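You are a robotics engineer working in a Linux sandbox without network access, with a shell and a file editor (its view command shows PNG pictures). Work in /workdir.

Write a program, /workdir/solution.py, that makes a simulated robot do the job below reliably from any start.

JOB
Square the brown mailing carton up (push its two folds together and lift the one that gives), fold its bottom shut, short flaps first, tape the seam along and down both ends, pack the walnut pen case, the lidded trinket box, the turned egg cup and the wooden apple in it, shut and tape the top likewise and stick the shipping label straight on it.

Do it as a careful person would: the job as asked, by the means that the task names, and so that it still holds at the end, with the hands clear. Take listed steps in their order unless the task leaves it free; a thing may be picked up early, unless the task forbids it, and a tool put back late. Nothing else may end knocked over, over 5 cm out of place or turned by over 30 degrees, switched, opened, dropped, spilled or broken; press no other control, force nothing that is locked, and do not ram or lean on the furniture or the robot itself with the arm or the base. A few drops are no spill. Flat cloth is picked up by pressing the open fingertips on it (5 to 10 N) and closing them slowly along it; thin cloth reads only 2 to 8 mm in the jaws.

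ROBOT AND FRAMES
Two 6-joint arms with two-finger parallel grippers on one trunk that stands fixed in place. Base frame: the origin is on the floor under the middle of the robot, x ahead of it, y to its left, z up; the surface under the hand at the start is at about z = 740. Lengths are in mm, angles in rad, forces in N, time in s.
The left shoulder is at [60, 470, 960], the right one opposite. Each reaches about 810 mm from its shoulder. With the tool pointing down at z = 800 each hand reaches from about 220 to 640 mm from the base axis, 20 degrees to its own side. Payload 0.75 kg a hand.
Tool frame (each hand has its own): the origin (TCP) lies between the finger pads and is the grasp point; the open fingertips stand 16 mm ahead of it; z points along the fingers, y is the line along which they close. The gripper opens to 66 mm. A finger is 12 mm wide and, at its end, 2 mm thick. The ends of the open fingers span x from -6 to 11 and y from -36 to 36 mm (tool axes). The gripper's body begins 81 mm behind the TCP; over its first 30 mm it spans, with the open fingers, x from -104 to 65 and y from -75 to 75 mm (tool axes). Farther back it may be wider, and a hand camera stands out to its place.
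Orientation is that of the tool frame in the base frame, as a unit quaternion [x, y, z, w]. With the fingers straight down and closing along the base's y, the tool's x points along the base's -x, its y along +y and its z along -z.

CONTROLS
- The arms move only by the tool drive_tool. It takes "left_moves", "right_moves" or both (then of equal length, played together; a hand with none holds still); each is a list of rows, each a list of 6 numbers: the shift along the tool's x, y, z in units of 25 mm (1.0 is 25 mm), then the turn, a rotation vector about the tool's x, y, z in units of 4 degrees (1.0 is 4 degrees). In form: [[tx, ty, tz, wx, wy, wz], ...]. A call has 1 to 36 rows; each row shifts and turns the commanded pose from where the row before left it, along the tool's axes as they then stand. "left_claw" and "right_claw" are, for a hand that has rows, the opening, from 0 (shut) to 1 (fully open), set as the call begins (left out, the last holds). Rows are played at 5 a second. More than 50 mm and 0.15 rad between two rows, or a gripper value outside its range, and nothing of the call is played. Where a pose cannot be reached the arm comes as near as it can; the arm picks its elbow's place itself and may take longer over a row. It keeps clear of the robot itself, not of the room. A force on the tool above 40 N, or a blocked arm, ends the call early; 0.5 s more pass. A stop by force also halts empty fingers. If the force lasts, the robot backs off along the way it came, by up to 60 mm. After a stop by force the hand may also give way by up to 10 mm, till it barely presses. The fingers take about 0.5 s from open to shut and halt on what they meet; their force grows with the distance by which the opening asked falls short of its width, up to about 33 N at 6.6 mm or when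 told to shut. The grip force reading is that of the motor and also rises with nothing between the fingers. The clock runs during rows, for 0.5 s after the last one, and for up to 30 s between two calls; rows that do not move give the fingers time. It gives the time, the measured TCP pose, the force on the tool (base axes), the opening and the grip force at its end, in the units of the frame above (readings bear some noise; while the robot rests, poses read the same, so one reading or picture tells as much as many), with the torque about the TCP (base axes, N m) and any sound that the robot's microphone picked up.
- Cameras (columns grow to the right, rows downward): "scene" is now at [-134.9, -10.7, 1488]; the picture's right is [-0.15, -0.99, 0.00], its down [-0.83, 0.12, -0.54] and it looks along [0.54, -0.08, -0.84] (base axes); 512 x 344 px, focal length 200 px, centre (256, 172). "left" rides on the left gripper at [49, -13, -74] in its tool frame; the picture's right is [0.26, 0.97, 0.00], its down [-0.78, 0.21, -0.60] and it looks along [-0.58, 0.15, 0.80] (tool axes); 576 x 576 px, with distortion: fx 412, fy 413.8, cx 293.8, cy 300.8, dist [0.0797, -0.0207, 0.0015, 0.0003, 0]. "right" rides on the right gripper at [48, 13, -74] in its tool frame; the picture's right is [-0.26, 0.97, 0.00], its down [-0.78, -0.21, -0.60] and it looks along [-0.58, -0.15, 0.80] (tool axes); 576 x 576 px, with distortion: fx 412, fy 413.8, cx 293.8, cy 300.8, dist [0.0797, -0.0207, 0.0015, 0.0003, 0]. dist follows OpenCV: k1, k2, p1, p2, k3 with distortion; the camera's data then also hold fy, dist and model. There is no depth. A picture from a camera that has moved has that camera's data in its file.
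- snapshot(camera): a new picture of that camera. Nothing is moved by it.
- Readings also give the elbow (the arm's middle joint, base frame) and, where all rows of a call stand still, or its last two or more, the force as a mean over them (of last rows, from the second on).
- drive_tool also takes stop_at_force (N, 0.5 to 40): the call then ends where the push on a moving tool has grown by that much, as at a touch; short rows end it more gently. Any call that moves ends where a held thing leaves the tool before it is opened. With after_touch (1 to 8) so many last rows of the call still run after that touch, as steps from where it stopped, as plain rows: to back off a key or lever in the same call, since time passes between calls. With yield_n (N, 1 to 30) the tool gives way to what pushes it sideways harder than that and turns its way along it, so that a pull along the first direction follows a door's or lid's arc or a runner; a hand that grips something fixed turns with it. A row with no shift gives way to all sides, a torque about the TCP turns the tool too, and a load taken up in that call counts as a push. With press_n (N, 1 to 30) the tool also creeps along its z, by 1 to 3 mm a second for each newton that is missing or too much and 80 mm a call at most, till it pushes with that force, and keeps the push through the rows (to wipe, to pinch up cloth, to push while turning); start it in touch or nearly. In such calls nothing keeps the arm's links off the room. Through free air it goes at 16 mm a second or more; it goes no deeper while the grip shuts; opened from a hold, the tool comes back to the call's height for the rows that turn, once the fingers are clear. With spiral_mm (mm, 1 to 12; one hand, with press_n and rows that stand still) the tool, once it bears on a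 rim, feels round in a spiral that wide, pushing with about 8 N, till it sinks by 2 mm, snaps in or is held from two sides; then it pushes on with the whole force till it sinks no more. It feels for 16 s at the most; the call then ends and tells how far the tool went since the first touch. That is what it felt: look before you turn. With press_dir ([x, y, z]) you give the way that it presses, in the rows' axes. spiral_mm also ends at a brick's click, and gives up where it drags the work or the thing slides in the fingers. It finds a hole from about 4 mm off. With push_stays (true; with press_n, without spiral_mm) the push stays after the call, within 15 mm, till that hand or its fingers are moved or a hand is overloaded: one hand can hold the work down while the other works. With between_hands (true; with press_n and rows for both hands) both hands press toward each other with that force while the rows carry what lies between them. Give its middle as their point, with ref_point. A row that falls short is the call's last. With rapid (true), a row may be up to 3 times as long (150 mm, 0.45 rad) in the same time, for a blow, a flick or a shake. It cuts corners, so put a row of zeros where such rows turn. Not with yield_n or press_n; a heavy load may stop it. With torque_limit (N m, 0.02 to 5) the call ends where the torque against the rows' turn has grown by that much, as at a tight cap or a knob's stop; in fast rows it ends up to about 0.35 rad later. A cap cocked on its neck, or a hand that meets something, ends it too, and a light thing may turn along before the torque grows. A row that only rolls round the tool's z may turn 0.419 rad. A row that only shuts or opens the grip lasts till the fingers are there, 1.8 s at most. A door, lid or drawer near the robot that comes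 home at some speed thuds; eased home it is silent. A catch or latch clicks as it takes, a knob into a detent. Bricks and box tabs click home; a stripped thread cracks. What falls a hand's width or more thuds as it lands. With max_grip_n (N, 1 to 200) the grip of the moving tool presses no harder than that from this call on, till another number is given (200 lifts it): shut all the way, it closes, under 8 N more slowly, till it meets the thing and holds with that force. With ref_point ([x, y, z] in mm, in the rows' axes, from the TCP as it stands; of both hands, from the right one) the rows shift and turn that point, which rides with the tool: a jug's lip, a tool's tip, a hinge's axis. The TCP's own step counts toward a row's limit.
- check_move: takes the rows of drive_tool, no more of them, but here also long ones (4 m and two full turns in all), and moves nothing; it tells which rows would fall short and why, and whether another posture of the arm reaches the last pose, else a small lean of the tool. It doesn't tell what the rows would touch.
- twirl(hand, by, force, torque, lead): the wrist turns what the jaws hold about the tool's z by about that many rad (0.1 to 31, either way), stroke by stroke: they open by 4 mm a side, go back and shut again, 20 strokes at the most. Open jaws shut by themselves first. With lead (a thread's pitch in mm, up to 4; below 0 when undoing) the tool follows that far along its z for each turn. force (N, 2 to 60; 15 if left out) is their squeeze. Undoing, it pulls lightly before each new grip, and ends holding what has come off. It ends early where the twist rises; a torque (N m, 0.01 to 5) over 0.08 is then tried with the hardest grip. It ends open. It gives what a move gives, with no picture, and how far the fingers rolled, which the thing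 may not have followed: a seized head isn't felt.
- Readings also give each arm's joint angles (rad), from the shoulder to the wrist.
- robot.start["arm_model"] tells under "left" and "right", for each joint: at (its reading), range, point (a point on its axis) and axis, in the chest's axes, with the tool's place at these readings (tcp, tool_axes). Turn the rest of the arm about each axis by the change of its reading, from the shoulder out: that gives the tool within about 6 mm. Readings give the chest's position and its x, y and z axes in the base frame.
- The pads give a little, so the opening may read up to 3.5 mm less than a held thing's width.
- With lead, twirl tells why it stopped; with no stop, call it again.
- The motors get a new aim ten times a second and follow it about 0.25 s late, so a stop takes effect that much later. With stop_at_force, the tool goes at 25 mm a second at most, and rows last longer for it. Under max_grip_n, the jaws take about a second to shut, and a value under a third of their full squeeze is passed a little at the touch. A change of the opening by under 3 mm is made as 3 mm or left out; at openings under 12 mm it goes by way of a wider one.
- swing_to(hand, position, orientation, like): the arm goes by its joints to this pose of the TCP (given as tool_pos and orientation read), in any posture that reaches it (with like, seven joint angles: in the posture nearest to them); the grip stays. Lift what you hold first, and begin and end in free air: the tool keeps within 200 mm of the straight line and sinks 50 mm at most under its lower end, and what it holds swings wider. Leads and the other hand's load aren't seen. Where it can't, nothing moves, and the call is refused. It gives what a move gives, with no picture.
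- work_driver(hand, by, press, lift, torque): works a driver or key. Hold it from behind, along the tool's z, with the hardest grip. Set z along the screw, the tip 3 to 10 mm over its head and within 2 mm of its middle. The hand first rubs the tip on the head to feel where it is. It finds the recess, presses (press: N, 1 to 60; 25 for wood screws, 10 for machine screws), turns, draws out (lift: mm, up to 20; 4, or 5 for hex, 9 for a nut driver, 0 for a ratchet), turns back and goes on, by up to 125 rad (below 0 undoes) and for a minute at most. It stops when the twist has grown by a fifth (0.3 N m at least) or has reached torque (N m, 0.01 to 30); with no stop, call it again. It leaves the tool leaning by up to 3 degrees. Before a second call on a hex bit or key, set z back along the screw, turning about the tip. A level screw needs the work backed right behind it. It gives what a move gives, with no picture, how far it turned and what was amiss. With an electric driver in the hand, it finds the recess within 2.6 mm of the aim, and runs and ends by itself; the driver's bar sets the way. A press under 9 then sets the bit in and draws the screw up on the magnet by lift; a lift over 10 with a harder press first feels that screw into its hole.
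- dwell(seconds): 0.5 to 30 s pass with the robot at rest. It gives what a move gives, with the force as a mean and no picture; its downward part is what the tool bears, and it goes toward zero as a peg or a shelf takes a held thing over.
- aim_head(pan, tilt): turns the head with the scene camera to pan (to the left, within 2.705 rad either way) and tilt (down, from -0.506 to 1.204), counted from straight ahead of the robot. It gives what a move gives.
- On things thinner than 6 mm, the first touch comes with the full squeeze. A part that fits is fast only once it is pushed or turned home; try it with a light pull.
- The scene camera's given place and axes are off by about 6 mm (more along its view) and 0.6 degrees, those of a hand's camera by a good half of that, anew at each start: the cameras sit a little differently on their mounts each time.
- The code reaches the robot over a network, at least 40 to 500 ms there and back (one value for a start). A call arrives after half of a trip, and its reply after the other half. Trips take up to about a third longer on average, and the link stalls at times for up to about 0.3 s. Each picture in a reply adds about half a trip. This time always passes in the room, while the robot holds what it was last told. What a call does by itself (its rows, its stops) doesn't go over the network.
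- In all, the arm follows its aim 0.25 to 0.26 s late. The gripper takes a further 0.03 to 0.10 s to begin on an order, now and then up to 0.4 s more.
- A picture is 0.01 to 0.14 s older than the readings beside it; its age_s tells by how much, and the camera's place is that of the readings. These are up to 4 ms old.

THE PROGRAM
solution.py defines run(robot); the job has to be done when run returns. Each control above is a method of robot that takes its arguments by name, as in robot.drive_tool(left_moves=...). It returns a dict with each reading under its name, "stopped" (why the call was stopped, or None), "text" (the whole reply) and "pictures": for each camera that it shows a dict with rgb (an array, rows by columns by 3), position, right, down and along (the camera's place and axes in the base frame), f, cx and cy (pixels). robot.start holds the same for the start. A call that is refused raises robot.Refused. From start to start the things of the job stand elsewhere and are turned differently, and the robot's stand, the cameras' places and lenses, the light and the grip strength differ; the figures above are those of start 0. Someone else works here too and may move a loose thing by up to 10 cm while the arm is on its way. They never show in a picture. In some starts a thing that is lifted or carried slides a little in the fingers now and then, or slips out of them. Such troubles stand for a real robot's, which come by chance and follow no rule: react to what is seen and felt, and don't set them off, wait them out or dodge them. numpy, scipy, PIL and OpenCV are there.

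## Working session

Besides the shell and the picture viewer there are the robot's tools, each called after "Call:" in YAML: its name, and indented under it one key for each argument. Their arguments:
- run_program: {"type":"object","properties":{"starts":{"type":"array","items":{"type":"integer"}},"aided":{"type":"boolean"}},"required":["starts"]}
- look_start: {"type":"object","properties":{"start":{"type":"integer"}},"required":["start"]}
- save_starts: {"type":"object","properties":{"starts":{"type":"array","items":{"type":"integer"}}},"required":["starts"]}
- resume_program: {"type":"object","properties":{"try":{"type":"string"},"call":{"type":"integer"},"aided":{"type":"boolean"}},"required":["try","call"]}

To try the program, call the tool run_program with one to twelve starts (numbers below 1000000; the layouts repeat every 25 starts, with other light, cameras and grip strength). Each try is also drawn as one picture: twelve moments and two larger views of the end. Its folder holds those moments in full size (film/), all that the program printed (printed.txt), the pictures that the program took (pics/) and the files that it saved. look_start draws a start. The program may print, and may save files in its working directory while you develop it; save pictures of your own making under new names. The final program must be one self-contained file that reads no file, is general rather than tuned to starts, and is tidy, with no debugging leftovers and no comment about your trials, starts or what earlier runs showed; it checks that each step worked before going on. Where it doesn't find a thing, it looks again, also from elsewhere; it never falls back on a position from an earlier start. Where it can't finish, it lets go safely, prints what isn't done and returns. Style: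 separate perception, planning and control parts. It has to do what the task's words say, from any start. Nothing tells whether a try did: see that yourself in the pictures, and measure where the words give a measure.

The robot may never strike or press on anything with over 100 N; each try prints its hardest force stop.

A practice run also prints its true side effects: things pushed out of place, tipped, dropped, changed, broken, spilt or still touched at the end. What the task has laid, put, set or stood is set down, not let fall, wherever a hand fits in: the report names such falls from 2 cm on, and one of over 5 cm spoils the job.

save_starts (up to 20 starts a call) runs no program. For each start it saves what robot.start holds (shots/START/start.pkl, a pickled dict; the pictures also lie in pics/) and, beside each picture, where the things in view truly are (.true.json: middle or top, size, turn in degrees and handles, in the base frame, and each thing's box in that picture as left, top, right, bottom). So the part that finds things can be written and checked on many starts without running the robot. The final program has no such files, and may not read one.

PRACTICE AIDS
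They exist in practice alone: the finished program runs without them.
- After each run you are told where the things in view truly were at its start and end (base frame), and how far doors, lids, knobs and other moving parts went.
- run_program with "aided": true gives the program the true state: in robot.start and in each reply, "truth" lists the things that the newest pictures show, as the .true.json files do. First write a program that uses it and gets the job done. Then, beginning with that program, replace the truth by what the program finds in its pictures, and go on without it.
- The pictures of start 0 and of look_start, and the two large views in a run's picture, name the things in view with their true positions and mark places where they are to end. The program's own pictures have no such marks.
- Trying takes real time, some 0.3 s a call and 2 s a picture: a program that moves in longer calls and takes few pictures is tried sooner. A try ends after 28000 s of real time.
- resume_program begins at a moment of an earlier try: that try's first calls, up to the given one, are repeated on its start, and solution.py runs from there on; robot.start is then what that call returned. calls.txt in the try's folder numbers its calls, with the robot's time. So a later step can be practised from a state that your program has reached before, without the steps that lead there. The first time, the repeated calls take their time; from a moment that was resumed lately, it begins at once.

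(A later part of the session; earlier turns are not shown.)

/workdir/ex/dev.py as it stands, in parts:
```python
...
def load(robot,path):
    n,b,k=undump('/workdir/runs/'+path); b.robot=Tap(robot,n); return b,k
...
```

```bash
cd /workdir && cat src/64_carton.py src/66_taping.py src/70_job.py; cat tools/build.sh; cat tools/mock.py
```

```text
# ======================================================================================
# The job: working on the carton
# ======================================================================================


def slide(cell, goal):
    """Slides the flat carton to goal with two fingertips on it."""
    body = cell.body
    way = cell.planner().sliding(cell.carton.place, goal)
    hand = cell.alone(way)
    body.move({hand: way[1]}, 40)
    body.press({hand: -6 * Z})
    body.trace({hand: way[2]}, 14, (9, 9), extra=2, press=-6 * Z)
    body.press({hand: -2 * Z})
    body.move({hand: way[2].backed(60)}, 60, pushes={hand: 0 * Z})
    cell.park(hand)
    cell.track(expected=lying_carton(goal, FLAT_LEAN))


def open_out(cell, force):
    """Pushes the flat carton's folds together with force and lifts the right one till the short
    walls stand at 78 degrees. Returns with both hands on it, or False if it doesn't give."""
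    body, left, right = cell.body, cell.left, cell.right
    for look in (True, False):
        stop, lift = cell.planner().squaring(cell.carton.place)
        cell.begin(stop)
        cell.begin(lift)
        if look:
            cell.track(left, right)
    place = cell.carton.place
    along = place.R[:, 0]

    def raise_fold(leans, push, speed):
        diagonal = unit(place.R @ [LONG + SHORT * np.cos(leans[-1] * DEG), 0, SHORT * np.sin(leans[-1] * DEG)])
        body.move({left: [stop[1]] * len(leans), right: [fold_pose(place, lean) for lean in leans]}, speed, rows=4,
                  pushes={left: max(push - 3, 0.8 * push) * along - 8 * Z, right: -push * diagonal})

    body.move({left: stop_pose(place, 8, 15), right: lift[1].shifted(14 * Z)})
    body.move({left: stop_pose(place, 8, 2), right: lift[1].shifted(2 * Z)}, 40)
    body.move({left: stop[1], right: fold_pose(place, 2).shifted(3 * along)}, 20)
    body.settle(right, within=0.6)
    body.press({left: -8 * Z}, 4)
    for leans, push in (([2], 6), ([2], 13), ([7], 13)):
        raise_fold(leans, push, 20)
    before = right.pose.p
    for leans, push in (([7], force), ([10, 14], 16), ([18, 22, 26, 30], 8)):
        raise_fold(leans, push, 15)
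    if not 8 < (before - right.pose.p) @ along < 45:
        raise_fold([22, 14, 7, 2], 8, 30)
        body.press({left: 0 * Z, right: 0 * Z}, 5)
        body.move({left: [stop_pose(place, 8, 2), stop[0]], right: [lift[1], lift[0]]}, 60)
        return False
    raise_fold([35, 40, 45, 50], 5, 40)
    raise_fold([57, 64, 71, 78], 3, 40)
    return True


def overfold(cell, place, first, last):
    """With the right fingers on the carton's upper fold, at lean first, folds it on to last and
    lets it spring back. Returns the lean at which it rests (all in degrees)."""
    body, left, right = cell.body, cell.left, cell.right

    def inward(lean, force):
        return {right: -force * place.R @ [np.cos(lean * DEG), 0, np.sin(lean * DEG)]}

    def arc(start, end, count):
        return [fold_pose(place, lean, np.interp(lean, [107, 142], [55, 62])) for lean in np.linspace(start, end, count)]

    body.move({right: fold_pose(place, first + 3, 55)}, 20, rows=4, pushes=inward(first, 16))
    if left.push.any():
        body.press({left: 0 * Z})
        body.move({left: [left.aim.shifted(10 * Z - 6 * place.R[:, 0]), left.aim.backed(170)]})
    body.move({right: arc(first + 3, 92, 4)}, 40, pushes=inward(84, 12))
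    body.move({right: arc(95, 106, 4)}, 40, pushes=inward(88, 4))
    body.move({right: arc(107, last, 7)}, 40, pushes={right: 0 * Z})
    body.wait(8)
    body.move({right: arc(last, 100, 6) + [fold_pose(place, lean, over).shifted(up * Z) for lean, over, up
                                           in ((90, 45, 4), (75, 35, 12), (70, 35, 70))]}, 40)
    cell.carton = lying_carton(place @ Pose([-20, 0, 0]), SQUARE)
    cell.park()
    return cell.track().lean / DEG


def square_up(cell):
    """Opens the flat carton out and folds it so far over that it springs back to square."""
    body, right, fold_to = cell.body, cell.right, 142
    if cell.track().lean < 10 * DEG:
        if not any(open_out(cell, force) for force in (24, 28, 32)):
            raise Failed("the carton's folds don't give")
        place = cell.carton.place
        body.move({right: [fold_pose(place, 76, over) for over in (-10, 10, 30, 50)]}, 100,
                  pushes={right: -4 * place.R @ [np.cos(55 * DEG), 0, np.sin(55 * DEG)]})
        overfold(cell, place, 76, fold_to)
    for _ in range(3):
        lean, place = cell.carton.lean / DEG, cell.carton.place
        if lean > 85:
            break
        fold_to = min(fold_to + 91 - lean, 158)
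        cell.go(right, right.arm.joints(fold_pose(place, lean - 8, 45).shifted(40 * Z)), FULL_GAP)
        body.move({right: [fold_pose(place, lean - 8, 45).shifted(8 * Z), fold_pose(place, lean, 55)]}, 40)
        overfold(cell, place, lean, fold_to)
    if abs(cell.carton.lean - SQUARE) > 10 * DEG:
        raise Failed("the carton doesn't stay square")


def stand_up(cell):
    """Stands the lying carton at the place of work, its near end up."""
    body, hand = cell.body, cell.right
    cell.park()
    way = cell.planner().standing_up(cell.track(flaps=[2]))
    cell.begin(way)
    body.move({hand: way[1:3]}, 80)
    body.settle(hand)
    body.claw(0, hand)
    if not 0.5 < hand.gap < 9:
        raise Failed("the fingers missed the carton's wall")
    body.move({hand: way[3]}, 60)
    body.move({hand: way[4:-2]})
    body.move({hand: way[-2].shifted(2 * Z)}, 40)
    body.settle(hand)
    body.claw(30, hand)
    cell.carton = way.detail
    body.move({hand: way[-1]}, 80)
    cell.park()
    cell.track()


def tip_over(cell):
    """Lays the standing carton on its side, its open end toward the robot."""
    body = cell.body
    cell.park()
    ways = {cell.begin(way): way for way in cell.planner().tipping(cell.track())}

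    def squeeze(index):
        return {hand: -7 * way.detail[index] for hand, way in ways.items()}

    body.move({hand: way[1].shifted(5 * way.detail[0]) for hand, way in ways.items()}, 60)
    body.settle(*ways)
    body.move({hand: way[1] for hand, way in ways.items()}, 20, rows=8, pushes=squeeze(0))
    body.move({hand: way[2] for hand, way in ways.items()}, 50)
    body.move({hand: way[3:-2] for hand, way in ways.items()}, 70, pushes=squeeze(-1))
    body.move({hand: way[-2] for hand, way in ways.items()}, 30)
    body.move({hand: way[-2].shifted(3 * way.detail[-1]) for hand, way in ways.items()}, 20, rows=6,
              pushes=dict.fromkeys(ways, 0 * Z))
    cell.carton = cell.carton.placed(TIPPED).over().resting()
    body.move({hand: way[-1] for hand, way in ways.items()}, 60)
    cell.park()
    cell.track()


def spread_flaps(cell):
    """Bends both long flaps out, so that the gripper fits into the carton."""
    body = cell.body
    ways = {cell.begin(way): way for way in cell.planner().spreading(cell.track())}
    body.move({hand: way[1] for hand, way in ways.items()}, 60)
    body.trace({hand: way[2:] for hand, way in ways.items()}, most=(6, 10))
    body.move({hand: [way[7], way[5], way[5].shifted(50 * Z)] for hand, way in ways.items()}, 60,
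              pushes=dict.fromkeys(ways, 0 * Z))
    cell.carton = cell.carton.folded(np.array([-68, 0, -68, 0]))
    cell.park()
    if cell.track(flaps=[0, 2]).flaps[0, ::2].max() > -45 * DEG:
        raise Failed("the flaps don't stay spread")


def raise_flaps(cell):
    """Brings the spread flaps upright again."""
    body = cell.body
    cell.park()
    ways = {cell.begin(way): way for way in cell.planner().raising(cell.track(flaps=[0, 2]))}
    body.move({hand: way[1] for hand, way in ways.items()}, 60)
    body.settle(*ways)
    body.claw(0, *ways)
    if not all(0.5 < hand.gap < 9 for hand in ways):
        raise Failed("the fingers missed a flap")
    body.trace({hand: way[2:] for hand, way in ways.items()}, most=(6, 8))
    body.move({hand: way[-3] for hand, way in ways.items()}, 60, pushes=dict.fromkeys(ways, 0 * Z))
    body.claw(30, *ways)
    body.move({hand: hand.aim.backed(60) for hand in ways})
    cell.carton = cell.carton.folded(np.array([-9, 0, -9, 0]))
    cell.park()
    if cell.track(flaps=[0, 2]).flaps[0, ::2].min() < -28 * DEG:
        raise Failed("the flaps don't stay up")


def fold_flaps(cell):
    """Folds the short flaps in, and the long ones so far over them that they keep them down."""
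    body, left, right = cell.body, cell.left, cell.right
    cell.park()
    carton = cell.track(flaps=[0, 2])
    shut, spread = cell.planner().folding_short(carton)
    cell.begin(spread)
    cell.begin(shut)
    body.trace({left: shut.poses, right: spread.poses})
    body.trace({right: [tip_at(carton.pose([0, -22, z]), spread[-1].R) for z in (47, 34)]}, 5)
    body.move({left: [left.aim.backed(25), left.aim.backed(100)]}, pushes={left: 0 * Z})
    cell.carton.flaps[0, 1::2] = 98 * DEG

    pinch = cell.planner().pinching_long(cell.track())
    cell.begin(pinch)
    body.move({left: pinch[1]}, 60)
    body.settle(left)
    body.claw(0, left)
    if not 0.5 < left.gap < 9:
        raise Failed("the fingers missed the long flap")
    body.trace({left: pinch[2:-2]}, most=(6, 8))
    body.move({right: right.aim.shifted(110 * Z)}, pushes={right: 0 * Z})
    cell.carton.flaps[0, 1:] = np.array([88, 62, 88]) * DEG

    push = cell.planner().pushing_long(cell.track())
    cell.begin(push)
    body.trace({right: push[1:], left: [left.aim] * len(push[1:])}, 8, (12, 9))
    body.move({left: pinch[-2]}, 60, pushes={left: 0 * Z})
    body.claw(16, left)
    body.move({left: pinch[-1]}, 60)
    body.move({right: push[-2:3:-1] + [push[4].backed(110)]}, pushes={right: 0 * Z})
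    cell.carton = cell.carton.folded(np.array([50, 88, 38, 88]))
    cell.park(right)

    press = cell.planner().pressing_long(cell.track())
    cell.begin(press)
    body.trace({left: press[1:]}, 9, (8, 10))
    body.move({left: press[-2:1:-1] + [press[2].backed(50)]}, pushes={left: 0 * Z})
    cell.carton = cell.carton.folded(np.array([50, 88, 48, 88]))


def hold_shut(cell):
    """Presses both long flaps down with the left hand, and leaves it there."""
    body, hand = cell.body, cell.left
    way = cell.planner().holding_shut(cell.track())
    cell.begin(way)
    body.move({hand: way[1]}, 50)
    body.trace({hand: way[2:]}, 7, (6, 16), extra=2, gaps={hand: [66, 50, 38, 34]})
    if (hand.pose.p - way[-1].p)[2] > 7:
        raise Failed("the flaps don't go down")
    cell.carton = Carton(cell.carton.pose, SQUARE, cell.carton.flaps).folded(90)


# ======================================================================================
# The job: tape and label
# ======================================================================================


def run_tape(cell):
    """With the gun in the right hand and the left on the flaps: tapes up the far wall, along the
    seam and down the near wall, and cuts the tape there."""
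    body, left, right = cell.body, cell.left, cell.right
    cell.begin(cell.planner().taping(cell.carton))
    carton = cell.track()
    way = cell.planner().taping(carton)
    ahead, across = -carton.pose.R[:, 0], carton.pose.R[:, 1]
    out, top, rise = END + ROLLER_RADIUS, LID + ROLLER_RADIUS, way.detail
    right.point = GUN_GRIP.inverse()(ROLLER)

    def roller():
        return carton.pose.inverse()(right.pose(right.point))

    def roll(stages, press=None):
        for stage in stages:
            right.lean_in(12, 12, press)
            body.move({right: roller_pose(carton, *stage)}, 60, rows=2)

    roll([(out + 10, -4, 110), (out + 6, -4, 120), (out + 4, -4, 120)])
    roll([(out, z, 120) for z in (-4, -4, 10, 25, 38, 48)], 3.5 * ahead)
    sideways = right.push @ across * across
    for k in range(10):
        body.move({right: roller_pose(carton, 114, 56 + 2 * k, 115)}, 40, rows=2,
                  pushes={right: (3.5 + 0.4 * k) * ahead + sideways + 2 * Z})
        if roller()[0] < 98:
            break
    else:
        raise Failed("the roller doesn't get over the edge")
    body.move({right: roller_pose(carton, roller()[0], top, 105)}, rows=2, pushes={right: sideways - 4 * Z})
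    roll([(85, top, 95), (85, top, 90)], -8 * Z)
    body.press({right: sideways - 8 * Z}, 2)

    body.move({left: left.aim.shifted(30 * Z)}, 40, pushes={left: 0 * Z})
    aside = cell.planner().holding_aside(carton)
    cell.begin(aside)
    body.move({left: aside[1]}, 40)
    body.press({left: -18 * Z}, 4)

    roll([(85, top, 70)] + [(x, top, 50) for x in (85, 65, 35, 0, -35, -65, -90)] + [(-100, top, 40)], -5 * Z)
    right.push[2] = 0
    roll([(-112, 59, rise + 12), (-out - 1, 53, rise + 5)])
    for _ in range(5):
        if roller()[0] > 4 - out:
            roll([(-out - 3, 52, rise + 5)])
    roll([(-out - 1, 40, rise)])
    roll([(-out, z, rise) for z in (32, 20, 6, -4)], -3.5 * ahead)
    roll([(-out, -4, angle) for angle in (38, 46, 55, 62)], -3.5 * ahead)
    body.move({right: way[-1]}, 30, pushes={right: 0 * Z})
    right.point = np.zeros(3)
    body.move({right: way[-1].shifted(60 * Z)}, 50)
    body.press({left: 0 * Z}, 2)
    body.move({left: left.aim.backed(90)})


def check_tape(cell):
    """Looks at the seam and at both ends."""
    cell.park()
    carton = cell.track()
    for end, hand in ((-1, cell.left), (1, cell.right)):
        outward, across = end * carton.pose.R[:, 0], carton.pose.R[:, 1]
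        directions = [outward + up * Z + side * across for up in (1.0, 1.5) for side in (0, -0.4, 0.4)]
        cell.begin(cell.planner().viewing([hand.arm], carton.pose([end * (END - 15), 0, LID]), 280, directions,
                                          cell.carton_blocks()))
        view = cell.eyes.view(hand)
        cell.park(hand)
        for points in ([[end * x, 0, LID] for x in range(5, 100, 10)], [[end * END, 0, z] for z in range(24, 46, 4)]):
            share = taped_share(view, carton, points)
            if share is not None and share < 0.5:
                raise Failed("the tape isn't on all of the seam")


def stick_label(cell):
    """Takes the label off its feeder, lays it along the seam and presses it on."""
    body = cell.body
    cell.park()
    cell.track()
    cell.seek(["label"])
    for look in (True, False):
        take, lay, press = cell.planner(["label"]).labelling(cell.things["label"], cell.carton)
        hand = cell.alone(take)
        body.settle(hand)
        if look:
            cell.look_closely("label", hand)
    body.move({hand: take[1]}, 40)
    body.settle(hand)
    body.claw(0, hand)
    body.move({hand: take[2]}, 20)
    body.move({hand: take[3]}, 40)
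    cell.go(hand, lay.start)
    body.settle(hand)
    body.move({hand: lay[1:-1]}, 20)
    body.settle(hand)

    presser, goal = cell.begin(press), lay.detail
    for x in (38, 10, -15, -40):
        spot = press[1].shifted(goal.R @ [x - 38, 0, 0])
        body.move({presser: spot.shifted(24 * Z)}, 60)
        body.move({presser: spot}, 30)
        body.press({presser: -5 * Z})
        if x == 38:
            body.claw(lay.gap, hand)
            body.move({hand: hand.aim.shifted(goal.R @ [-25, 0, 2])}, 15)
            body.move({hand: hand.aim.backed(70)})
            cell.park(hand)
        body.move({presser: spot.shifted(24 * Z)}, 30, pushes={presser: 0 * Z})
    body.move({presser: presser.aim.backed(80)})
    cell.park()


# ======================================================================================
# The job: its steps
# ======================================================================================


class Job:
    def __init__(self, robot):
        self.cell = Cell(robot)
        self.gun_home = None      # where the gun belongs, while it is put aside

    def steps(self):
        cell = self.cell
        return [("look round", self.look_round),
                ("make room", self.make_room),
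                ("square the carton up", lambda: square_up(cell)),
                ("stand it bottom up", lambda: stand_up(cell)),
                ("fold the bottom shut", lambda: fold_flaps(cell)),
                ("tape the bottom", self.tape),
                ("tip the carton over", lambda: tip_over(cell)),
                ("stand it upright", lambda: stand_up(cell)),
                ("spread the flaps", lambda: spread_flaps(cell)),
                *[(f"pack the {name}", lambda name=name: pack(cell, name)) for name in ITEMS],
                ("raise the flaps", lambda: raise_flaps(cell)),
                ("fold the top shut", lambda: fold_flaps(cell)),
                ("tape the top", lambda: self.tape(self.gun_home)),
                ("stick the label on", lambda: stick_label(cell))]

    def look_round(self):
        cell = self.cell
        cell.calibrate()
        cell.seek(THINGS)
        cell.fixtures = [PLATFORM, backdrop(cell.things)]

    def make_room(self):
        """Puts aside what stands in the way, and slides the carton to where both hands reach it."""
        cell = self.cell
        for _ in range(4):
            cell.park()
            start = cell.track().place
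            cell.seek(THINGS)
            place, keep_free, loose = plan_workplace(cell.left.arm, cell.right.arm, cell.fixtures, cell.things, start)
            if place is start and not loose:
                return
            if "tape gun" in loose:
                self.gun_home = self.gun_home or cell.things["tape gun"]
            while loose:
                moved = next((name for name in loose if put_aside(cell, name, keep_free)), None)
                if moved is None:
                    raise Failed(f"there is no way to put the {loose[0]} aside")
                loose.remove(moved)
            if place is not start:
                slide(cell, place)
        raise Failed("the table doesn't come clear")

    def tape(self, home=None):
        cell = self.cell
        hold_shut(cell)
        pose = take_gun(cell)
        run_tape(cell)
        cell.park(cell.left)
        lay_gun(cell, home or pose)
        check_tape(cell)

    def recover(self):
        pass

    def do(self, what, step):
        """Tries a step up to three times. False if it can't be done."""
        for _ in range(3):
            try:
                step()
                return True
            except (Failed, self.cell.body.robot.Refused) as trouble:
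                print(f"Trouble with the step '{what}': {trouble}.")
                self.recover()
        return False


def run(robot):
    job = Job(robot)
    steps = job.steps()
    for index, (what, step) in enumerate(steps):
        if not job.do(what, step):
            print("Not done: " + ", ".join(what for what, _ in steps[index:]) + ".")
            return
    print("The carton is packed, taped and labelled.")
#!/bin/sh
# tools/build.sh [experiment]  -> solution.py
cd /workdir
if [ -n "$1" ]; then cat src/*.py ex/dev.py "$@" > solution.py; else cat src/*.py > solution.py; fi
python3 -m py_compile solution.py
"""kinematic stand-in: catches refused rows and python errors. usage: mock.py [ckpt]"""
import sys,pickle,numpy as np
sys.argv.append('')
exec(open('/workdir/solution.py').read())
import os; os.makedirs('/workdir/tmp/mock/pics',exist_ok=True); os.chdir('/workdir/tmp/mock')
class Mock:
    class Refused(Exception): pass
    def __init__(s):
        s.start=pickle.load(open('/workdir/shots/4/start.pkl','rb')); s.A={h:Arm(h) for h in HANDS}; s.t=0; s.gap={h:66. for h in HANDS}; s.low=1e9
        s.q={h:np.delete(s.start[h+'_joint angles'],2) for h in HANDS}; s.P={h:s.A[h].tool(s.q[h]) for h in HANDS}
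    def sync(s,b):
        for n,h in b.hands.items(): s.P[n]=h.sent; s.q[n]=h.motor
    def rep(s):
        r=dict(s.start,stopped=None,text='',time=s.t,truth=[])
        for h in HANDS:
            r[h+'_tool_pos']=s.P[h].p; r[h+'_orientation']=Rotation.from_matrix(s.P[h].R).as_quat(); r[h+'_joint angles']=np.insert(s.q[h],2,0); r[h+'_finger_gap']=s.gap[h]
        return r
    def drive_tool(s,**a):
        n=set()
        for h in HANDS:
            if h+'_moves' not in a: continue
            assert 1<=len(a[h+'_moves'])<=36; n.add(len(a[h+'_moves']))
            if h+'_claw' in a: s.gap[h]=max(a[h+'_claw']*66,3)
            for r in a[h+'_moves']:
                r=np.array(r); assert np.linalg.norm(r[:3])<=2 and np.linalg.norm(r[3:])*4*DEG<=.15
                s.P[h]=s.P[h]@Pose(r[:3]*25,turn(r[3:]*4*DEG)); q=s.A[h].joints(s.P[h],s.q[h])
                if s.A[h].spare(q)<-0.05: print('MOCK limit',h,s.P[h].p,q)
                if q is not None: s.q[h]=q
        assert len(n)==1; s.t+=.2*n.pop()+.5
        return s.rep()
    def snapshot(s,camera): return dict(pictures=s.start['pictures'],text='',stopped=None)
    def swing_to(s,hand,position,orientation,like): s.q[hand]=np.delete(like,2); s.P[hand]=s.A[hand].tool(s.q[hand]); s.t+=3; return s.rep()
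    def aim_head(s,**k): return s.rep()
    def dwell(s,**k): return s.rep()
_load=load
def load(robot,path):
    b,k=_load(robot,path); robot.sync(b); return b,k
def begin(robot):
    b=Body(Tap(robot)); b.follow({h:joint_path(h.arm,[h.q,PARK[h.name]]) for h in b.hands.values()}); c=on_table(405,-150,-90*DEG)
    if sys.argv[1]=='cal':
      for h in b.hands.values():
        for q in in_turn(h.q,calibration_postures(h.arm,c(FLAT_MIDDLE))):
            P=joint_path(h.arm,[h.q,q]); print(h.name,q,h.arm.tool(q).p,min(h.arm.tool(x).p[2] for x in P),max(h.arm.tool(x).p[0] for x in P)); swing(b,h,q)
        swing(b,h,PARK[h.name])
    return b,c
if sys.argv[1]!='v': show=lambda *a,**k:None
import collections,json,glob
def _d(): return dict(now=0,n=-1,centre=[400,-150,800],yaw=-90,tilt=0)
_T=[t for v in json.load(open(glob.glob('/workdir/shots/4/pics/*scene.true.json')[0])).values() if isinstance(v,list) for t in v if isinstance(t,dict) and 'carton' not in t['name']]
Tap.note=lambda s,rep: s.__dict__.setdefault('T',{}) or s.__dict__.__setitem__('T',collections.defaultdict(_d,{t['name']:dict(t,n=-1) for t in _T}))
def truth_carton(b,c,*a,**k): c=c.placed(c.pose); c.flaps[0]=np.maximum(c.flaps[0],0.7*(c.flaps[0].max()>1)); return c
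keep=lambda *a,**k:None
_snap=snap
snap=lambda b,cam='scene',tag='': b.overview()
m=Mock(); run(m); print('mock ok, time',m.t)
```

```bash
cd /workdir && sed -n 1,140p ex/dev_old.py; cat tools/vm.py; ls runs | tail -5; ls runs/050*; ls shots/4 shots/4/pics
```

```text
Block.rounding=0.
import pickle, os, sys, json, time
np.set_printoptions(precision=1, suppress=True, linewidth=200)
PARK={'left':np.array([0.15,-0.15,1.6,0,1.6,0]),'right':np.array([0.0,-0.15,1.6,0,1.6,0])}
class Tap:
    """counts calls, keeps the newest truth"""
    def __init__(s,robot,n0=0):
        s.r=robot; s.start=robot.start; s.Refused=robot.Refused; s.n=n0; s.T={}; s.note(robot.start)
    def note(s,rep):
        for t in rep.get('truth') or []: s.T[t['name'].replace('brown mailing carton','c').strip()]=dict(t,n=s.n)
    def __getattr__(s,k):
        if k.startswith('__'): raise AttributeError(k)
        def f(**a):
            rep=getattr(s.r,k)(**a); s.n+=1; s.note(rep)
            if rep.get('stopped'): print(s.n,'STOP',rep['stopped'])
            for l in rep.get('text','').split('\n'):
                if l and 'joints allow' not in l and not l.startswith(('time','left_','right_','chest','head pan')) and k!='snapshot' and not rep.get('stopped'): print(s.n,l[:160])
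            return rep
        return f
class _P(pickle.Pickler):
    def persistent_id(s,o): return o.__name__ if isinstance(o,type) and globals().get(o.__name__) is o else None
class _U(pickle.Unpickler):
    def persistent_load(s,n): return globals()[n]
def dump(o,path):
    with open(path,'wb') as f: _P(f).dump(o)
def undump(path): return _U(open(path,'rb')).load()
def save(name,b,**k):
    r=b.robot; b.robot=None; dump((r.n,b,k),f'ck_{name}.pkl'); b.robot=r; print('checkpoint',name,'call',r.n)
def load(robot,path):
    n,b,k=undump('/workdir/runs/'+path); b.robot=Tap(robot,n); return b,k
def swing(b,h,q,speed=170): return b.follow({h:joint_path(h.arm,[h.q,np.array(q,float)],speed)})
def goto(b,h,pose,speed=170,flip=False):
    q=h.arm.joints(pose,flip if flip is not False else h.q)
    if h.arm.spare(q)<0: raise Failed('unreachable %s %s'%(pose.p,q))
    return swing(b,h,q,speed)
def show(b,h,tag=''):
    d=h.pose.p-h.aim.p
    print(b.robot.n,tag,h.name[0],h.pose.p,'err',d,turn_vector(h.pose.R@h.aim.R.T)/DEG,'F',h.force,'push',h.push,'gap',h.gap)
def angles(b):
    T=b.robot.T; n=b.robot.n
    return ' '.join('%s=%.0f'%(''.join(w[0] for w in k.split()[1:]),t['now']) for k,t in sorted(T.items()) if 'now' in t and k[:2]=='c ' and t['n']==n)
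def snap(b,cam='scene',tag=''):
    v=b.overview() if cam=='scene' else b.look(b.hands[cam])
    T=b.robot.T; n=b.robot.n
    print(n,'snap',cam,tag,angles(b),*[(k,T[k].get('centre',T[k].get('top')),T[k].get('yaw'),T[k].get('tilt')) for k in('c','red tape gun') if k in T and T[k]['n']==n])
    keep(b,v,cam,tag)
    return v
def begin(robot):
    b=Body(Tap(robot))
    b.follow({h:joint_path(h.arm,[h.q,PARK[h.name]]) for h in b.hands.values()})
    b.aim_head(-0.25,0.9); c=find_flat_carton(b.overview()); O=[]; V=[]; F=[]
    for h in b.hands.values():
        W=[]
        for q in in_turn(h.q,calibration_postures(h.arm,c(FLAT_MIDDLE))):
            swing(b,h,q); v=b.look(h); W.append(v); V.append((h.name,v.motor,b.robot.n)); o=lock_on(v,flat_carton(c))
            if o: O.append(o)
        swing(b,h,PARK[h.name]); F.append(Fingertips(W))
    dump((V,c,b.robot.T),'calviews.pkl'); c,m=calibrate({n:h.arm for n,h in b.hands.items()},O,F,c)
    print('carton',c.p,c.yaw/DEG,'miss',np.round(m,2).tolist())
    for h in b.hands.values(): print(h.name,h.arm.errors[:6]/DEG,h.arm.errors[6:9])
    return b,c

def keep(b,v,cam,tag=''):
    os.makedirs('v',exist_ok=True); n=b.robot.n; cv2.imwrite('v/%03d_%s.png'%(n,cam),v.rgb[...,::-1])
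    dump(dict(position=v.pose.p,right=v.pose.R[:,0],down=v.pose.R[:,1],along=v.pose.R[:,2],f=v.focal[0],fy=v.focal[1],cx=v.centre[0]+.5,cy=v.centre[1]+.5,dist=v.dist,hand=v.hand,motor=v.motor,tools={k:h.pose for k,h in b.hands.items()},gaps={k:h.gap for k,h in b.hands.items()},T=b.robot.T,n=n,tag=tag),'v/%03d_%s.pkl'%(n,cam))

def tipat(p,R,side=0,gap=66,x=3.8,z=16): return Pose(np.array(p,float)-R@np.array([x,side*gap/2,z]),R)
DOWN=pointing(-Z)
def tr(b,name='c'):
    """truth pose of the front wall in my frame: x along wall to right, y to top flaps, z inward"""
    return b.robot.T[name]
def gun_at(p,travel,elev):
    """gun pose: roller centre at p, handle elev degrees above the travel direction"""
    t=unit(travel); back=t*np.cos(elev*DEG)+Z*np.sin(elev*DEG); Rm=axes(np.cross(Z,t),-back)
    return Pose(np.array(p,float)-Rm@ROLLER,Rm)
def view(b,h,eye,tgt,ups=(Z,-Z,X,-X,Y,-Y),tilt=14,tag=''):
    eye=np.array(eye,float)
    for u in ups:
        P=looking(h.arm,eye,tgt,u); P=P.turned(tilt*DEG*P.R[:,1],eye); q=h.arm.joints(P,h.q)
        if h.arm.spare(q)>0.03: break
    else: print('no view',eye); return
    goto(b,h,P); return snap(b,h.name,tag)

W4=on_table(412.5,-147.6,-89.28*DEG)@on_table(405,-150,-90*DEG).inverse()
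NAMES=('front','right','back','left')
def truth_blocks(b,W=W4):
    out=[]
    for n,t in b.robot.T.items():
        if ('gun' in n and getattr(b.right,'carried',())) or n[:2]=='c ' or n=='c' or 'size' not in t or 'centre' not in t or 'leaflet' in n: continue
        P=W@Pose(t['centre'],rz(t['yaw']*DEG))
        if 'gun' in n:
            if t['centre'][2]<780: out+=[p.placed(P@Pose([0,0,-29])) for p in THINGS["tape gun"].blocks]
        else: out.append(Block(P,np.maximum(t['size'],2)))
    return out
UP=np.array([0,0,2,0,-.6,0])
def route(b,h,goal,c=None,gap=None,carried=(),speed=170,margin=22,near=None):
    q=h.arm.joints(goal,near) if isinstance(goal,Pose) else np.array(goal,float)
    if h.arm.spare(q)<0: raise Failed('unreachable %s %s'%(goal.p,q))
    o=b.left if h is b.right else b.right
    room=Room(FIXTURES+truth_blocks(b)+(c.blocks() if c else []),arm_balls(o.arm,o.q,hand_balls(o.gap,getattr(o,'carried',()))))
    balls=hand_balls(h.gap if gap is None else gap,carried or getattr(h,'carried',()))
    cl=room.clearance(arm_balls(h.arm,q,balls))
    if cl<5: print('goal clearance',h.name,round(cl))
    return b.travel(h,plan_route(h.arm,balls,h.q,q,room,margin),speed,gap)
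def truth_carton(b,c,W=W4,age=0,quiet=False):
    """fit the model to the truth's centres and angles"""
    T={k:t for k,t in b.robot.T.items() if t['n']>=b.robot.n-age}; c=Carton(c.pose,c.lean,c.flaps); ends=('bottom','top')[::getattr(b,'up',1)]; pts=[]
    names=NAMES if getattr(b,'up',1)==1 else ('back','right','front','left')
    for k,n in enumerate(names):
        t=T.get('c' if n=='front' else f'c {n} wall')
        if t:
            pts.append((3*k,t['centre']))
            if 'now' in t:
                a=(180-t['now'] if n=='back' else t['now'])*DEG; c.lean=a if getattr(b,'up',1)==1 else np.pi-a
        for e in (0,1):
            t=T.get(f'c {n} {ends[e]} flap')
            if t: pts.append((3*k+1+e,t['centre'])); c.flaps[e,k]=t['now']*DEG
    if len(pts)<3: print('few truth points'); return c
    B=c.placed(Pose()).blocks(); a=np.array([B[i].pose.p for i,_ in pts]); q=W([p for _,p in pts])
    Rm=Rotation.align_vectors(np.r_[q-q.mean(0),c.pose.R.T*3],np.r_[a-a.mean(0),np.eye(3)*3])[0].as_matrix(); c.pose=Pose(q.mean(0)-Rm@a.mean(0),Rm)
    if not quiet: print(b.robot.n,'carton',c.pose.p,'x',c.pose.R[:,0]*100,'z',c.pose.R[:,2]*100,'lean %.1f'%(c.lean/DEG),np.round(c.flaps/DEG).astype(int).tolist(),'miss %.1f'%np.abs(c.pose(a)-q).max(),len(pts))
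    return c
def see(b,c,cam='scene'):
    v=b.overview() if cam=='scene' else b.look(b.hands[cam]); keep(b,v,cam); return truth_carton(b,c)
def room_for(b,h,extra=(),other=True):
    o=b.left if h is b.right else b.right
    return Room(FIXTURES+truth_blocks(b)+list(extra),arm_balls(o.arm,o.q,hand_balls(o.gap,getattr(o,'carried',()))) if other else None)
def judge(b,h,poses,gap,extra=(),carried=()):
    """least of reach spare (scaled to mm) and clearance along poses"""
    room=room_for(b,h,extra,False); balls=hand_balls(gap,carried); q=None; worst=1e9
    for P in poses:
        q2=h.arm.joints(P,q)
        if q2 is None or (q is not None and np.abs(q2-q).max()>1.2): return -1e3
        q=q2; worst=min(worst,200*h.arm.spare(q),200*(abs(q[4])-.15),room.clearance(arm_balls(h.arm,q,balls)))
    return worst
def clasp(b,c,path,walls,spot=(0,0),force=7,gap=50,hook=None):
    """path: carton poses; walls: (left hand's, right hand's); spot: (along y or x, along z) in the carton's frame"""
    ways={}; n=len(path)
    for h,k in zip((b.left,b.right),walls):
        Wl=c.placed(Pose()).wall(k); nrm=-Wl.R[:,1]; p=Wl.p+CARD*nrm+Z*spot[1]+(Y if k%2 else X)*spot[0]; best=(-1e9,)
"""montage of the newest run's v/ pictures: vm.py cols scale [numbers | f<k> for film frames]"""
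import sys,glob,cv2,numpy as np,os
sys.path.append('/workdir/tools'); from mont import mont
d=os.environ.get('RUN') or sorted(glob.glob('/workdir/runs/*'))[-1]; ims=[]
sel=sys.argv[3:]
fs=[glob.glob(d+'/film/%02d_*'%int(s[1:]))[0] if s[0]=='f' else glob.glob(d+'/v/%03d_*.png'%int(s))[0] for s in sel] if sel else [f for f in sorted(glob.glob(d+'/v/*.png')) if 'scene' not in f]
for f in fs:
    im=cv2.imread(f)
    if 'film' in f: im=cv2.resize(im[40:340,170:570],None,fx=1.44,fy=1.44,interpolation=cv2.INTER_CUBIC)
    if 'scene' in f: im=cv2.resize(im[70:286,112:400],None,fx=2,fy=2,interpolation=cv2.INTER_CUBIC)
    im=(255*(im/255.)**0.65).astype(np.uint8); cv2.putText(im,os.path.basename(f)[:-4],(4,22),0,.8,(0,255,255),2); ims.append(im)
mont(ims,'/workdir/tmp/m.png',int(sys.argv[1]),float(sys.argv[2]))
046_start4
047_start4
048_start4
049_start4
050_start4
calls.txt
ck_lying.pkl
ck_splayed.pkl
ck_unsplayed.pkl
ck_upright.pkl
film
film.png
log.npy
pics
printed.txt
solution.py
v
shots/4:
pics
start.pkl

shots/4/pics:
000_left.json
000_left.png
000_left.true.json
000_right.json
000_right.png
000_right.true.json
000_scene.json
000_scene.png
000_scene.true.json
```

```bash
cd /workdir && python3 - <<'E'
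import pickle,json,glob
L=pickle.load(open('tmp/layouts.pkl','rb'))
print(L[4][0],L[4][1]); 
for k,v in L[4][2].items(): print(k,str(v)[:600])
print(open(glob.glob('shots/4/pics/*scene.true.json')[0]).read()[:200])
E
cat tools/lay.py; head -30 runs/050*/calls.txt; tail -5 runs/050*/calls.txt
```

```text
[ 405. -150.  740.] -1.5707963267948966
c {'name': 'brown mailing carton', 'centre': [405.0, -150.0, 742.0], 'size': [210.0, 101.0, 4.0], 'yaw': -90.0, 'tilt': 0, 'foot_top_z': [740.0, 743.0], 'box': [119, 112, 127, 177]}
walnut pen case {'name': 'walnut pen case', 'centre': [667.0, -227.0, 753.0], 'size': [144.0, 40.0, 26.0], 'yaw': -71.0, 'tilt': 0, 'foot_top_z': [740.0, 766.0]}
c inside {'name': 'brown mailing carton inside', 'top': [360.0, -150.0, 813.0], 'size': [198.0, 128.0], 'yaw': -90.0}
lidded trinket box {'name': 'lidded trinket box', 'centre': [514.0, 12.0, 761.0], 'size': [52.0, 52.0, 43.0], 'yaw': -66.0, 'tilt': 0, 'foot_top_z': [740.0, 783.0], 'box': [136, 254, 190, 307]}
turned egg cup {'name': 'turned egg cup', 'centre': [420.0, 12.0, 761.0], 'size': [44.0, 44.0, 42.0], 'yaw': 89.0, 'tilt': 0, 'foot_top_z': [740.0, 782.0], 'box': [158, 181, 198, 237]}
wooden apple {'name': 'wooden apple', 'centre': [360.0, 170.0, 760.0], 'size': [54.0, 54.0, 41.0], 'yaw': -154.0, 'tilt': 0, 'foot_top_z': [740.0, 781.0], 'box': [317, 169, 372, 227]}
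shipping label {'name': 'shipping label', 'centre': [598.0, 80.0, 815.0], 'size': [60.0, 100.0, 0.0], 'yaw': -90.0, 'tilt': 0, 'foot_top_z': [814.0, 816.0], 'box': [169, 344, 237, 414]}
c front bottom flap {'name': 'brown mailing carton front bottom flap', 'centre': [319.0, -150.0, 742.0], 'handles': [[291.0, -116.0, 742.0]], 'moves': 'turns', 'axis': [0.0, 1.0, 0.0], 'pivot': [354.0, -150.0, 742.0], 'now': 0.0, 'shut_open': [90.0, 0.0], 'box': [39, -6, 127, 112]}
c back bottom flap {'name': 'brown mailing carton back bottom flap', 'centre': [319.0, -290.0, 751.0], 'handles': [[291.0, -324.0, 751.0]], 'moves': 'turns', 'axis': [0.0, -1.0, 0.0], 'pivot': [354.0, -290.0, 751.0], 'now': 0.0, 'shut_open': [90.0, 0.0]}
c back wall {'name': 'brown mailing carton back wall', 'centre': [405.0, -290.0, 751.0], 'moves': 'turns', 'axis': [-1.0, 0.0, 0.0], 'pivot': [405.0, -395.0, 749.0], 'now': 178.0, 'shut_open': [90.0, 0.0]}
c left bottom flap {'name': 'brown mailing carton left bottom flap', 'centre': [323.0, -115.0, 748.0], 'handles': [[295.0, -137.0, 749.0]], 'moves': 'turns', 'axis': [0.0, -1.0, 0.03], 'pivot': [358.0, -115.0, 748.0], 'now': 0.0, 'shut_open': [90.0, 0.0], 'box': [-14, -8, 126, 119]}
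c left wall {'name': 'brown mailing carton left wall', 'centre': [405.0, -115.0, 748.0], 'moves': 'turns', 'axis': [-1.0, 0.0, 0.0], 'pivot': [405.0, -185.0, 749.0], 'now': 2.0, 'shut_open': [90.0, 0.0], 'box': [-11, 78, 125, 185]}
c front top flap {'name': 'brown mailing carton front top flap', 'centre': [491.0, -150.0, 742.0], 'handles': [[519.0, -150.0, 742.0]], 'moves': 'turns', 'axis': [0.0, -1.0, 0.0], 'pivot': [456.0, -150.0, 742.0], 'now': 0.0, 'shut_open': [90.0, 0.0]}
c back top flap {'name': 'brown mailing carton back top flap', 'centre': [491.0, -290.0, 751.0], 'handles': [[518.0, -290.0, 751.0]], 'moves': 'turns', 'axis': [0.0, 1.0, 0.0], 'pivot': [456.0, -290.0, 751.0], 'now': 0.0, 'shut_open': [90.0, 0.0]}
c left top flap {'name': 'brown mailing carton left top flap', 'centre': [487.0, -115.0, 748.0], 'handles': [[515.0, -115.0, 748.0]], 'moves': 'turns', 'axis': [0.0, 1.0, -0.03], 'pivot': [452.0, -115.0, 748.0], 'now': 0.0, 'shut_open': [90.0, 0.0]}
red tape gun {'name': 'red tape gun', 'centre': [434.0, -526.0, 769.0], 'size': [307.0, 125.0, 58.0], 'yaw': 10.0, 'tilt': 0, 'foot_top_z': [740.0, 798.0], 'handles': [[345.0, -559.0, 769.0]]}
{"time_s": 0.0, "things": [{"name": "brown mailing carton", "centre": [405.0, -150.0, 742.0], "size": [210.0, 101.0, 4.0], "yaw": -90.0, "tilt": 0, "foot_top_z": [740.0, 743.0]}, {"name": "walnut pen 
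import pickle,numpy as np,cv2,sys
sys.path.append('/workdir/tools')
exec(open('/workdir/src/10_geometry.py').read())
L=pickle.load(open('/workdir/tmp/layouts.pkl','rb'))
S=.24
def px(p): p=np.array(p,float)[...,:2]; return np.stack([(400-p[...,1])*S,(800-p[...,0])*S],-1).astype(np.int32)
tiles=[]
for s in range(25):
    c,yaw,T=L[s]; im=np.full((int(640*S),int(1150*S),3),255,np.uint8)
    def rect(P,lo,hi,col,th=1): cv2.polylines(im,[px(P([[lo[0],lo[1],0],[hi[0],lo[1],0],[hi[0],hi[1],0],[lo[0],hi[1],0]]))],True,col,th)
    rect(Pose(c,rz(yaw)),(-105,-121),(245,121),(0,120,200))
    rect(on_table(410,-120,-np.pi/2),(-105,-121),(245,121),(200,200,200))
    for n,t in T.items():
        if n[0]=='c' and (n=='c' or n[1]==' ') or 'size' not in t or 'centre' not in t: continue
        P=Pose(t['centre'],rz(t['yaw']*DEG)); h=np.array(t['size'])/2
        col={'wal':(20,50,90),'lid':(200,0,160),'tur':(0,200,200),'woo':(0,140,0),'shi':(0,0,0),'red':(0,0,255)}.get(n[:3],(150,150,150))
        if n[:3] in('lid','tur','woo'): cv2.circle(im,tuple(px(P.p).tolist()),int(h[0]*S),col,-1)
        else: rect(P,-h,h,col,2 if n[:3]!='red' else 1)
        if n[:3]=='shi': rect(P,(-60,-23),(60,95),(90,90,90))
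    for y,r in ((470,600),): cv2.circle(im,tuple(px([60,y]).tolist()),int(r*S),(255,200,150)); cv2.circle(im,tuple(px([60,-y]).tolist()),int(r*S),(255,200,150))
    cv2.putText(im,str(s),(2,14),0,.5,(0,0,0),1); im[-1]=0; im[:,-1]=0; tiles.append(im)
cv2.imwrite('/workdir/tmp/m.png',np.vstack([np.hstack(tiles[i:i+5]) for i in range(0,25,5)]))
for s in range(25):
    c,yaw,T=L[s]
    print(s,np.round(c[:2]),round(yaw/DEG),*[(n[:3],*np.round(T[n]['centre'][:2]).astype(int).tolist(),*([int(T[n]['yaw'])] if n[:3] in('wal','shi','red') else [])) if n in T else n[:3]+'?' for n in('walnut pen case','lidded trinket box','turned egg cup','wooden apple','shipping label','red tape gun')])
1 3.3 s drive_tool
2 4.7 s aim_head
3 4.9 s snapshot
4 9.9 s drive_tool
5 10.2 s snapshot
6 12.9 s drive_tool
7 13.2 s snapshot
8 19.8 s drive_tool
9 20.0 s snapshot
10 22.8 s drive_tool
11 23.0 s snapshot
12 26.0 s drive_tool
13 26.2 s snapshot
14 29.8 s drive_tool
15 30.1 s snapshot
16 37.4 s drive_tool
17 37.7 s snapshot
18 41.4 s drive_tool
19 41.7 s snapshot
20 47.3 s drive_tool
21 52.4 s drive_tool
22 52.6 s snapshot
23 55.7 s drive_tool
24 55.9 s snapshot
25 60.1 s drive_tool
26 60.4 s snapshot
27 65.3 s drive_tool
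28 65.6 s snapshot
29 73.7 s drive_tool
30 75.5 s drive_tool
376 677.3 s snapshot
377 679.2 s drive_tool
378 680.8 s drive_tool
379 682.2 s drive_tool
380 682.4 s snapshot
```

```bash
cd /workdir && df -h . | tail -1; du -sh runs; ls runs/050*/pics | head -8; cat runs/050*/pics/$(ls runs/050*/pics | grep json | head -1) | head -c 700; echo; python3 -c "
import numpy as np; a=np.load('runs/050_start4/log.npy',allow_pickle=True); print(a.shape,a.dtype); print(a[:2])"; ls runs/050*/film; nproc; free -g | head -2; cat tools/tc.py | head -30
```

```text
/dev/vda        252G  2.2G   80G   3% /
604M	runs
341_left.json
341_left.png
343_scene.json
343_scene.png
352_scene.json
352_scene.png
354_scene.json
354_scene.png
{"position": [400.1, 124.3, 939.6], "right": [0.0454, 0.9657, -0.2556], "down": [0.7661, 0.1306, 0.6293], "along": [0.6411, -0.2243, -0.7339], "f": 412.0, "cx": 293.8, "cy": 300.8, "fy": 413.8, "dist": [0.0797, -0.0207, 0.0015, 0.0003, 0], "model": "radial", "age_s": 0.022}
(152, 29) float64
[[ 2.92000000e+02 -1.00000000e+00  1.07074597e+00  3.02466234e-01
   1.70485418e+00  6.39426656e-01  1.91916132e-01 -2.34769844e-01
   1.07000000e+00  3.21000000e-01  1.68900000e+00  5.85000000e-01
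   2.06000000e-01 -1.75000000e-01  2.60000000e+00 -3.50000000e+00
  -1.20000000e+00  5.00000000e-02  7.00000000e-02 -4.00000000e-02
   1.00000000e+00 -1.00000000e+00  1.00000000e+00  1.00000000e+00
  -1.00000000e+00 -1.00000000e+00  0.00000000e+00  0.00000000e+00
   0.00000000e+00]
 [ 2.92000000e+02  1.00000000e+00 -1.80306053e-02 -1.74380952e-01
   1.60441747e+00  1.27494484e-02  1.64218951e+00  9.52494085e-03
  -1.72624892e-02 -1.53679885e-01  1.61039706e+00  1.61700021e-02
   1.64292605e+00  1.22393698e-02  1.20000000e+00 -3.00000000e-01
  -8.00000000e-01  0.00000000e+00  1.00000000e-02 -1.00000000e-02
  -1.00000000e+00 -1.00000000e+00 -1.00000000e+00 -1.00000000e+00
   1.00000000e+00 -1.00000000e+00  0.00000000e+00  0.00000000e+00
   0.00000000e+00]]
00_453s.png
01_505s.png
02_505s.png
03_530s.png
04_544s.png
05_573s.png
06_578s.png
07_617s.png
08_620s.png
09_670s.png
10_677s.png
11_683s.png
2
               total        used        free      shared  buff/cache   available
Mem:               3           0           3           0           0           3
"""test carton tracking on saved start-4 pictures"""
import glob,pickle,os,sys,time
for f in sorted(glob.glob('/workdir/src/[1-3]*.py'))+['/workdir/src/40_paths.py','/workdir/src/42_routes.py','/workdir/src/50_control.py']: exec(open(f).read())
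exec(open('/workdir/ex/dev_old.py').read().split('LOG=[]')[0])
sys.path.append('/workdir/tools'); from mont import mont
def lv(f):
    d=undump(f); d['rgb']=cv2.imread(f[:-3]+'png')[...,::-1]; v=View(d,d['hand'],d['motor'])
    for n in HANDS:
        a=Arm(n); q=a.joints(d['tools'][n],UP if '04' in f and 214<d['n']<275 and n=='right' else None)
        if n==v.hand: v.hide_fingers(d['tools'][n],d['gaps'][n])
        else: v.hide(arm_balls(a,q,hand_balls(d['gaps'][n])))
    return v,d
flat=on_table(412.5,-147.6,-89.28*DEG)
st=pickle.load(open('/workdir/shots/4/start.pkl','rb')); v=View(st['pictures']['scene'])
for h in HANDS: v.hide(arm_balls(Arm(h),np.delete(st[h+'_joint angles'],2),hand_balls(66)))
G=colour_gains([v],flat); v.balance(G); E=head_error(v,flat); print(G,E.p,find_table(v).tolist())
ims=[]; rng=np.random.default_rng(0)
class B: pass
for f in sorted(glob.glob('/workdir/runs/04[1478]*/v/*scene.pkl')+glob.glob('/workdir/runs/050*/v/*scene.pkl')+glob.glob('/workdir/runs/030*/v/*scene.pkl')):
    v,d=lv(f); v.balance(G); v.pose=v.pose@E; b=B(); b.robot=B(); b.robot.T=d['T']; b.robot.n=d['n']; b.right=B(); b.up=-1 if '050' in f and d['n']>305 else 1
    c=truth_carton(b,Carton(Pose(),flaps=[[0]*4,[SQUARE*(b.up<0)]*4]),age=30,quiet=True)
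    if np.abs(c.pose.R[2]).max()<.99: continue
    others=[p.corners for p in truth_blocks(b)]
    g=Carton(Pose(c.pose.p+rng.normal(size=3)*[5,5,0],rz(rng.normal()*3*DEG)@c.pose.R),c.lean+rng.normal()*4*DEG,c.flaps+[rng.normal(size=4)*5*DEG,[0]*4]); t=time.time()
    r=fit_carton([v],g,others,loose=range(4))
    print(f[14:17],d['n'],np.round(c.flaps[0]/DEG),None if r is None else (r.pose.p-c.pose.p,round((r.pose.yaw-c.pose.yaw)/DEG,1),round((r.lean-c.lean)/DEG,1),np.round((r.flaps-c.flaps)[0]/DEG)),'%.1fs'%(time.time()-t))
for f in ('044_start4/v/215_right','048_start4/v/285_left','048_start4/v/294_left','048_start4/v/287_right'):
    v,d=lv('/workdir/runs/'+f+'.pkl'); im=v.rgb[...,::-1].copy(); im[v.hidden>0,1]+=50; ims.append(im)
    if '28' in f:
        b=B(); b.robot=B(); b.robot.T=d['T']; b.robot.n=d['n']; c=truth_carton(b,Carton(Pose()),age=30,quiet=True)
```

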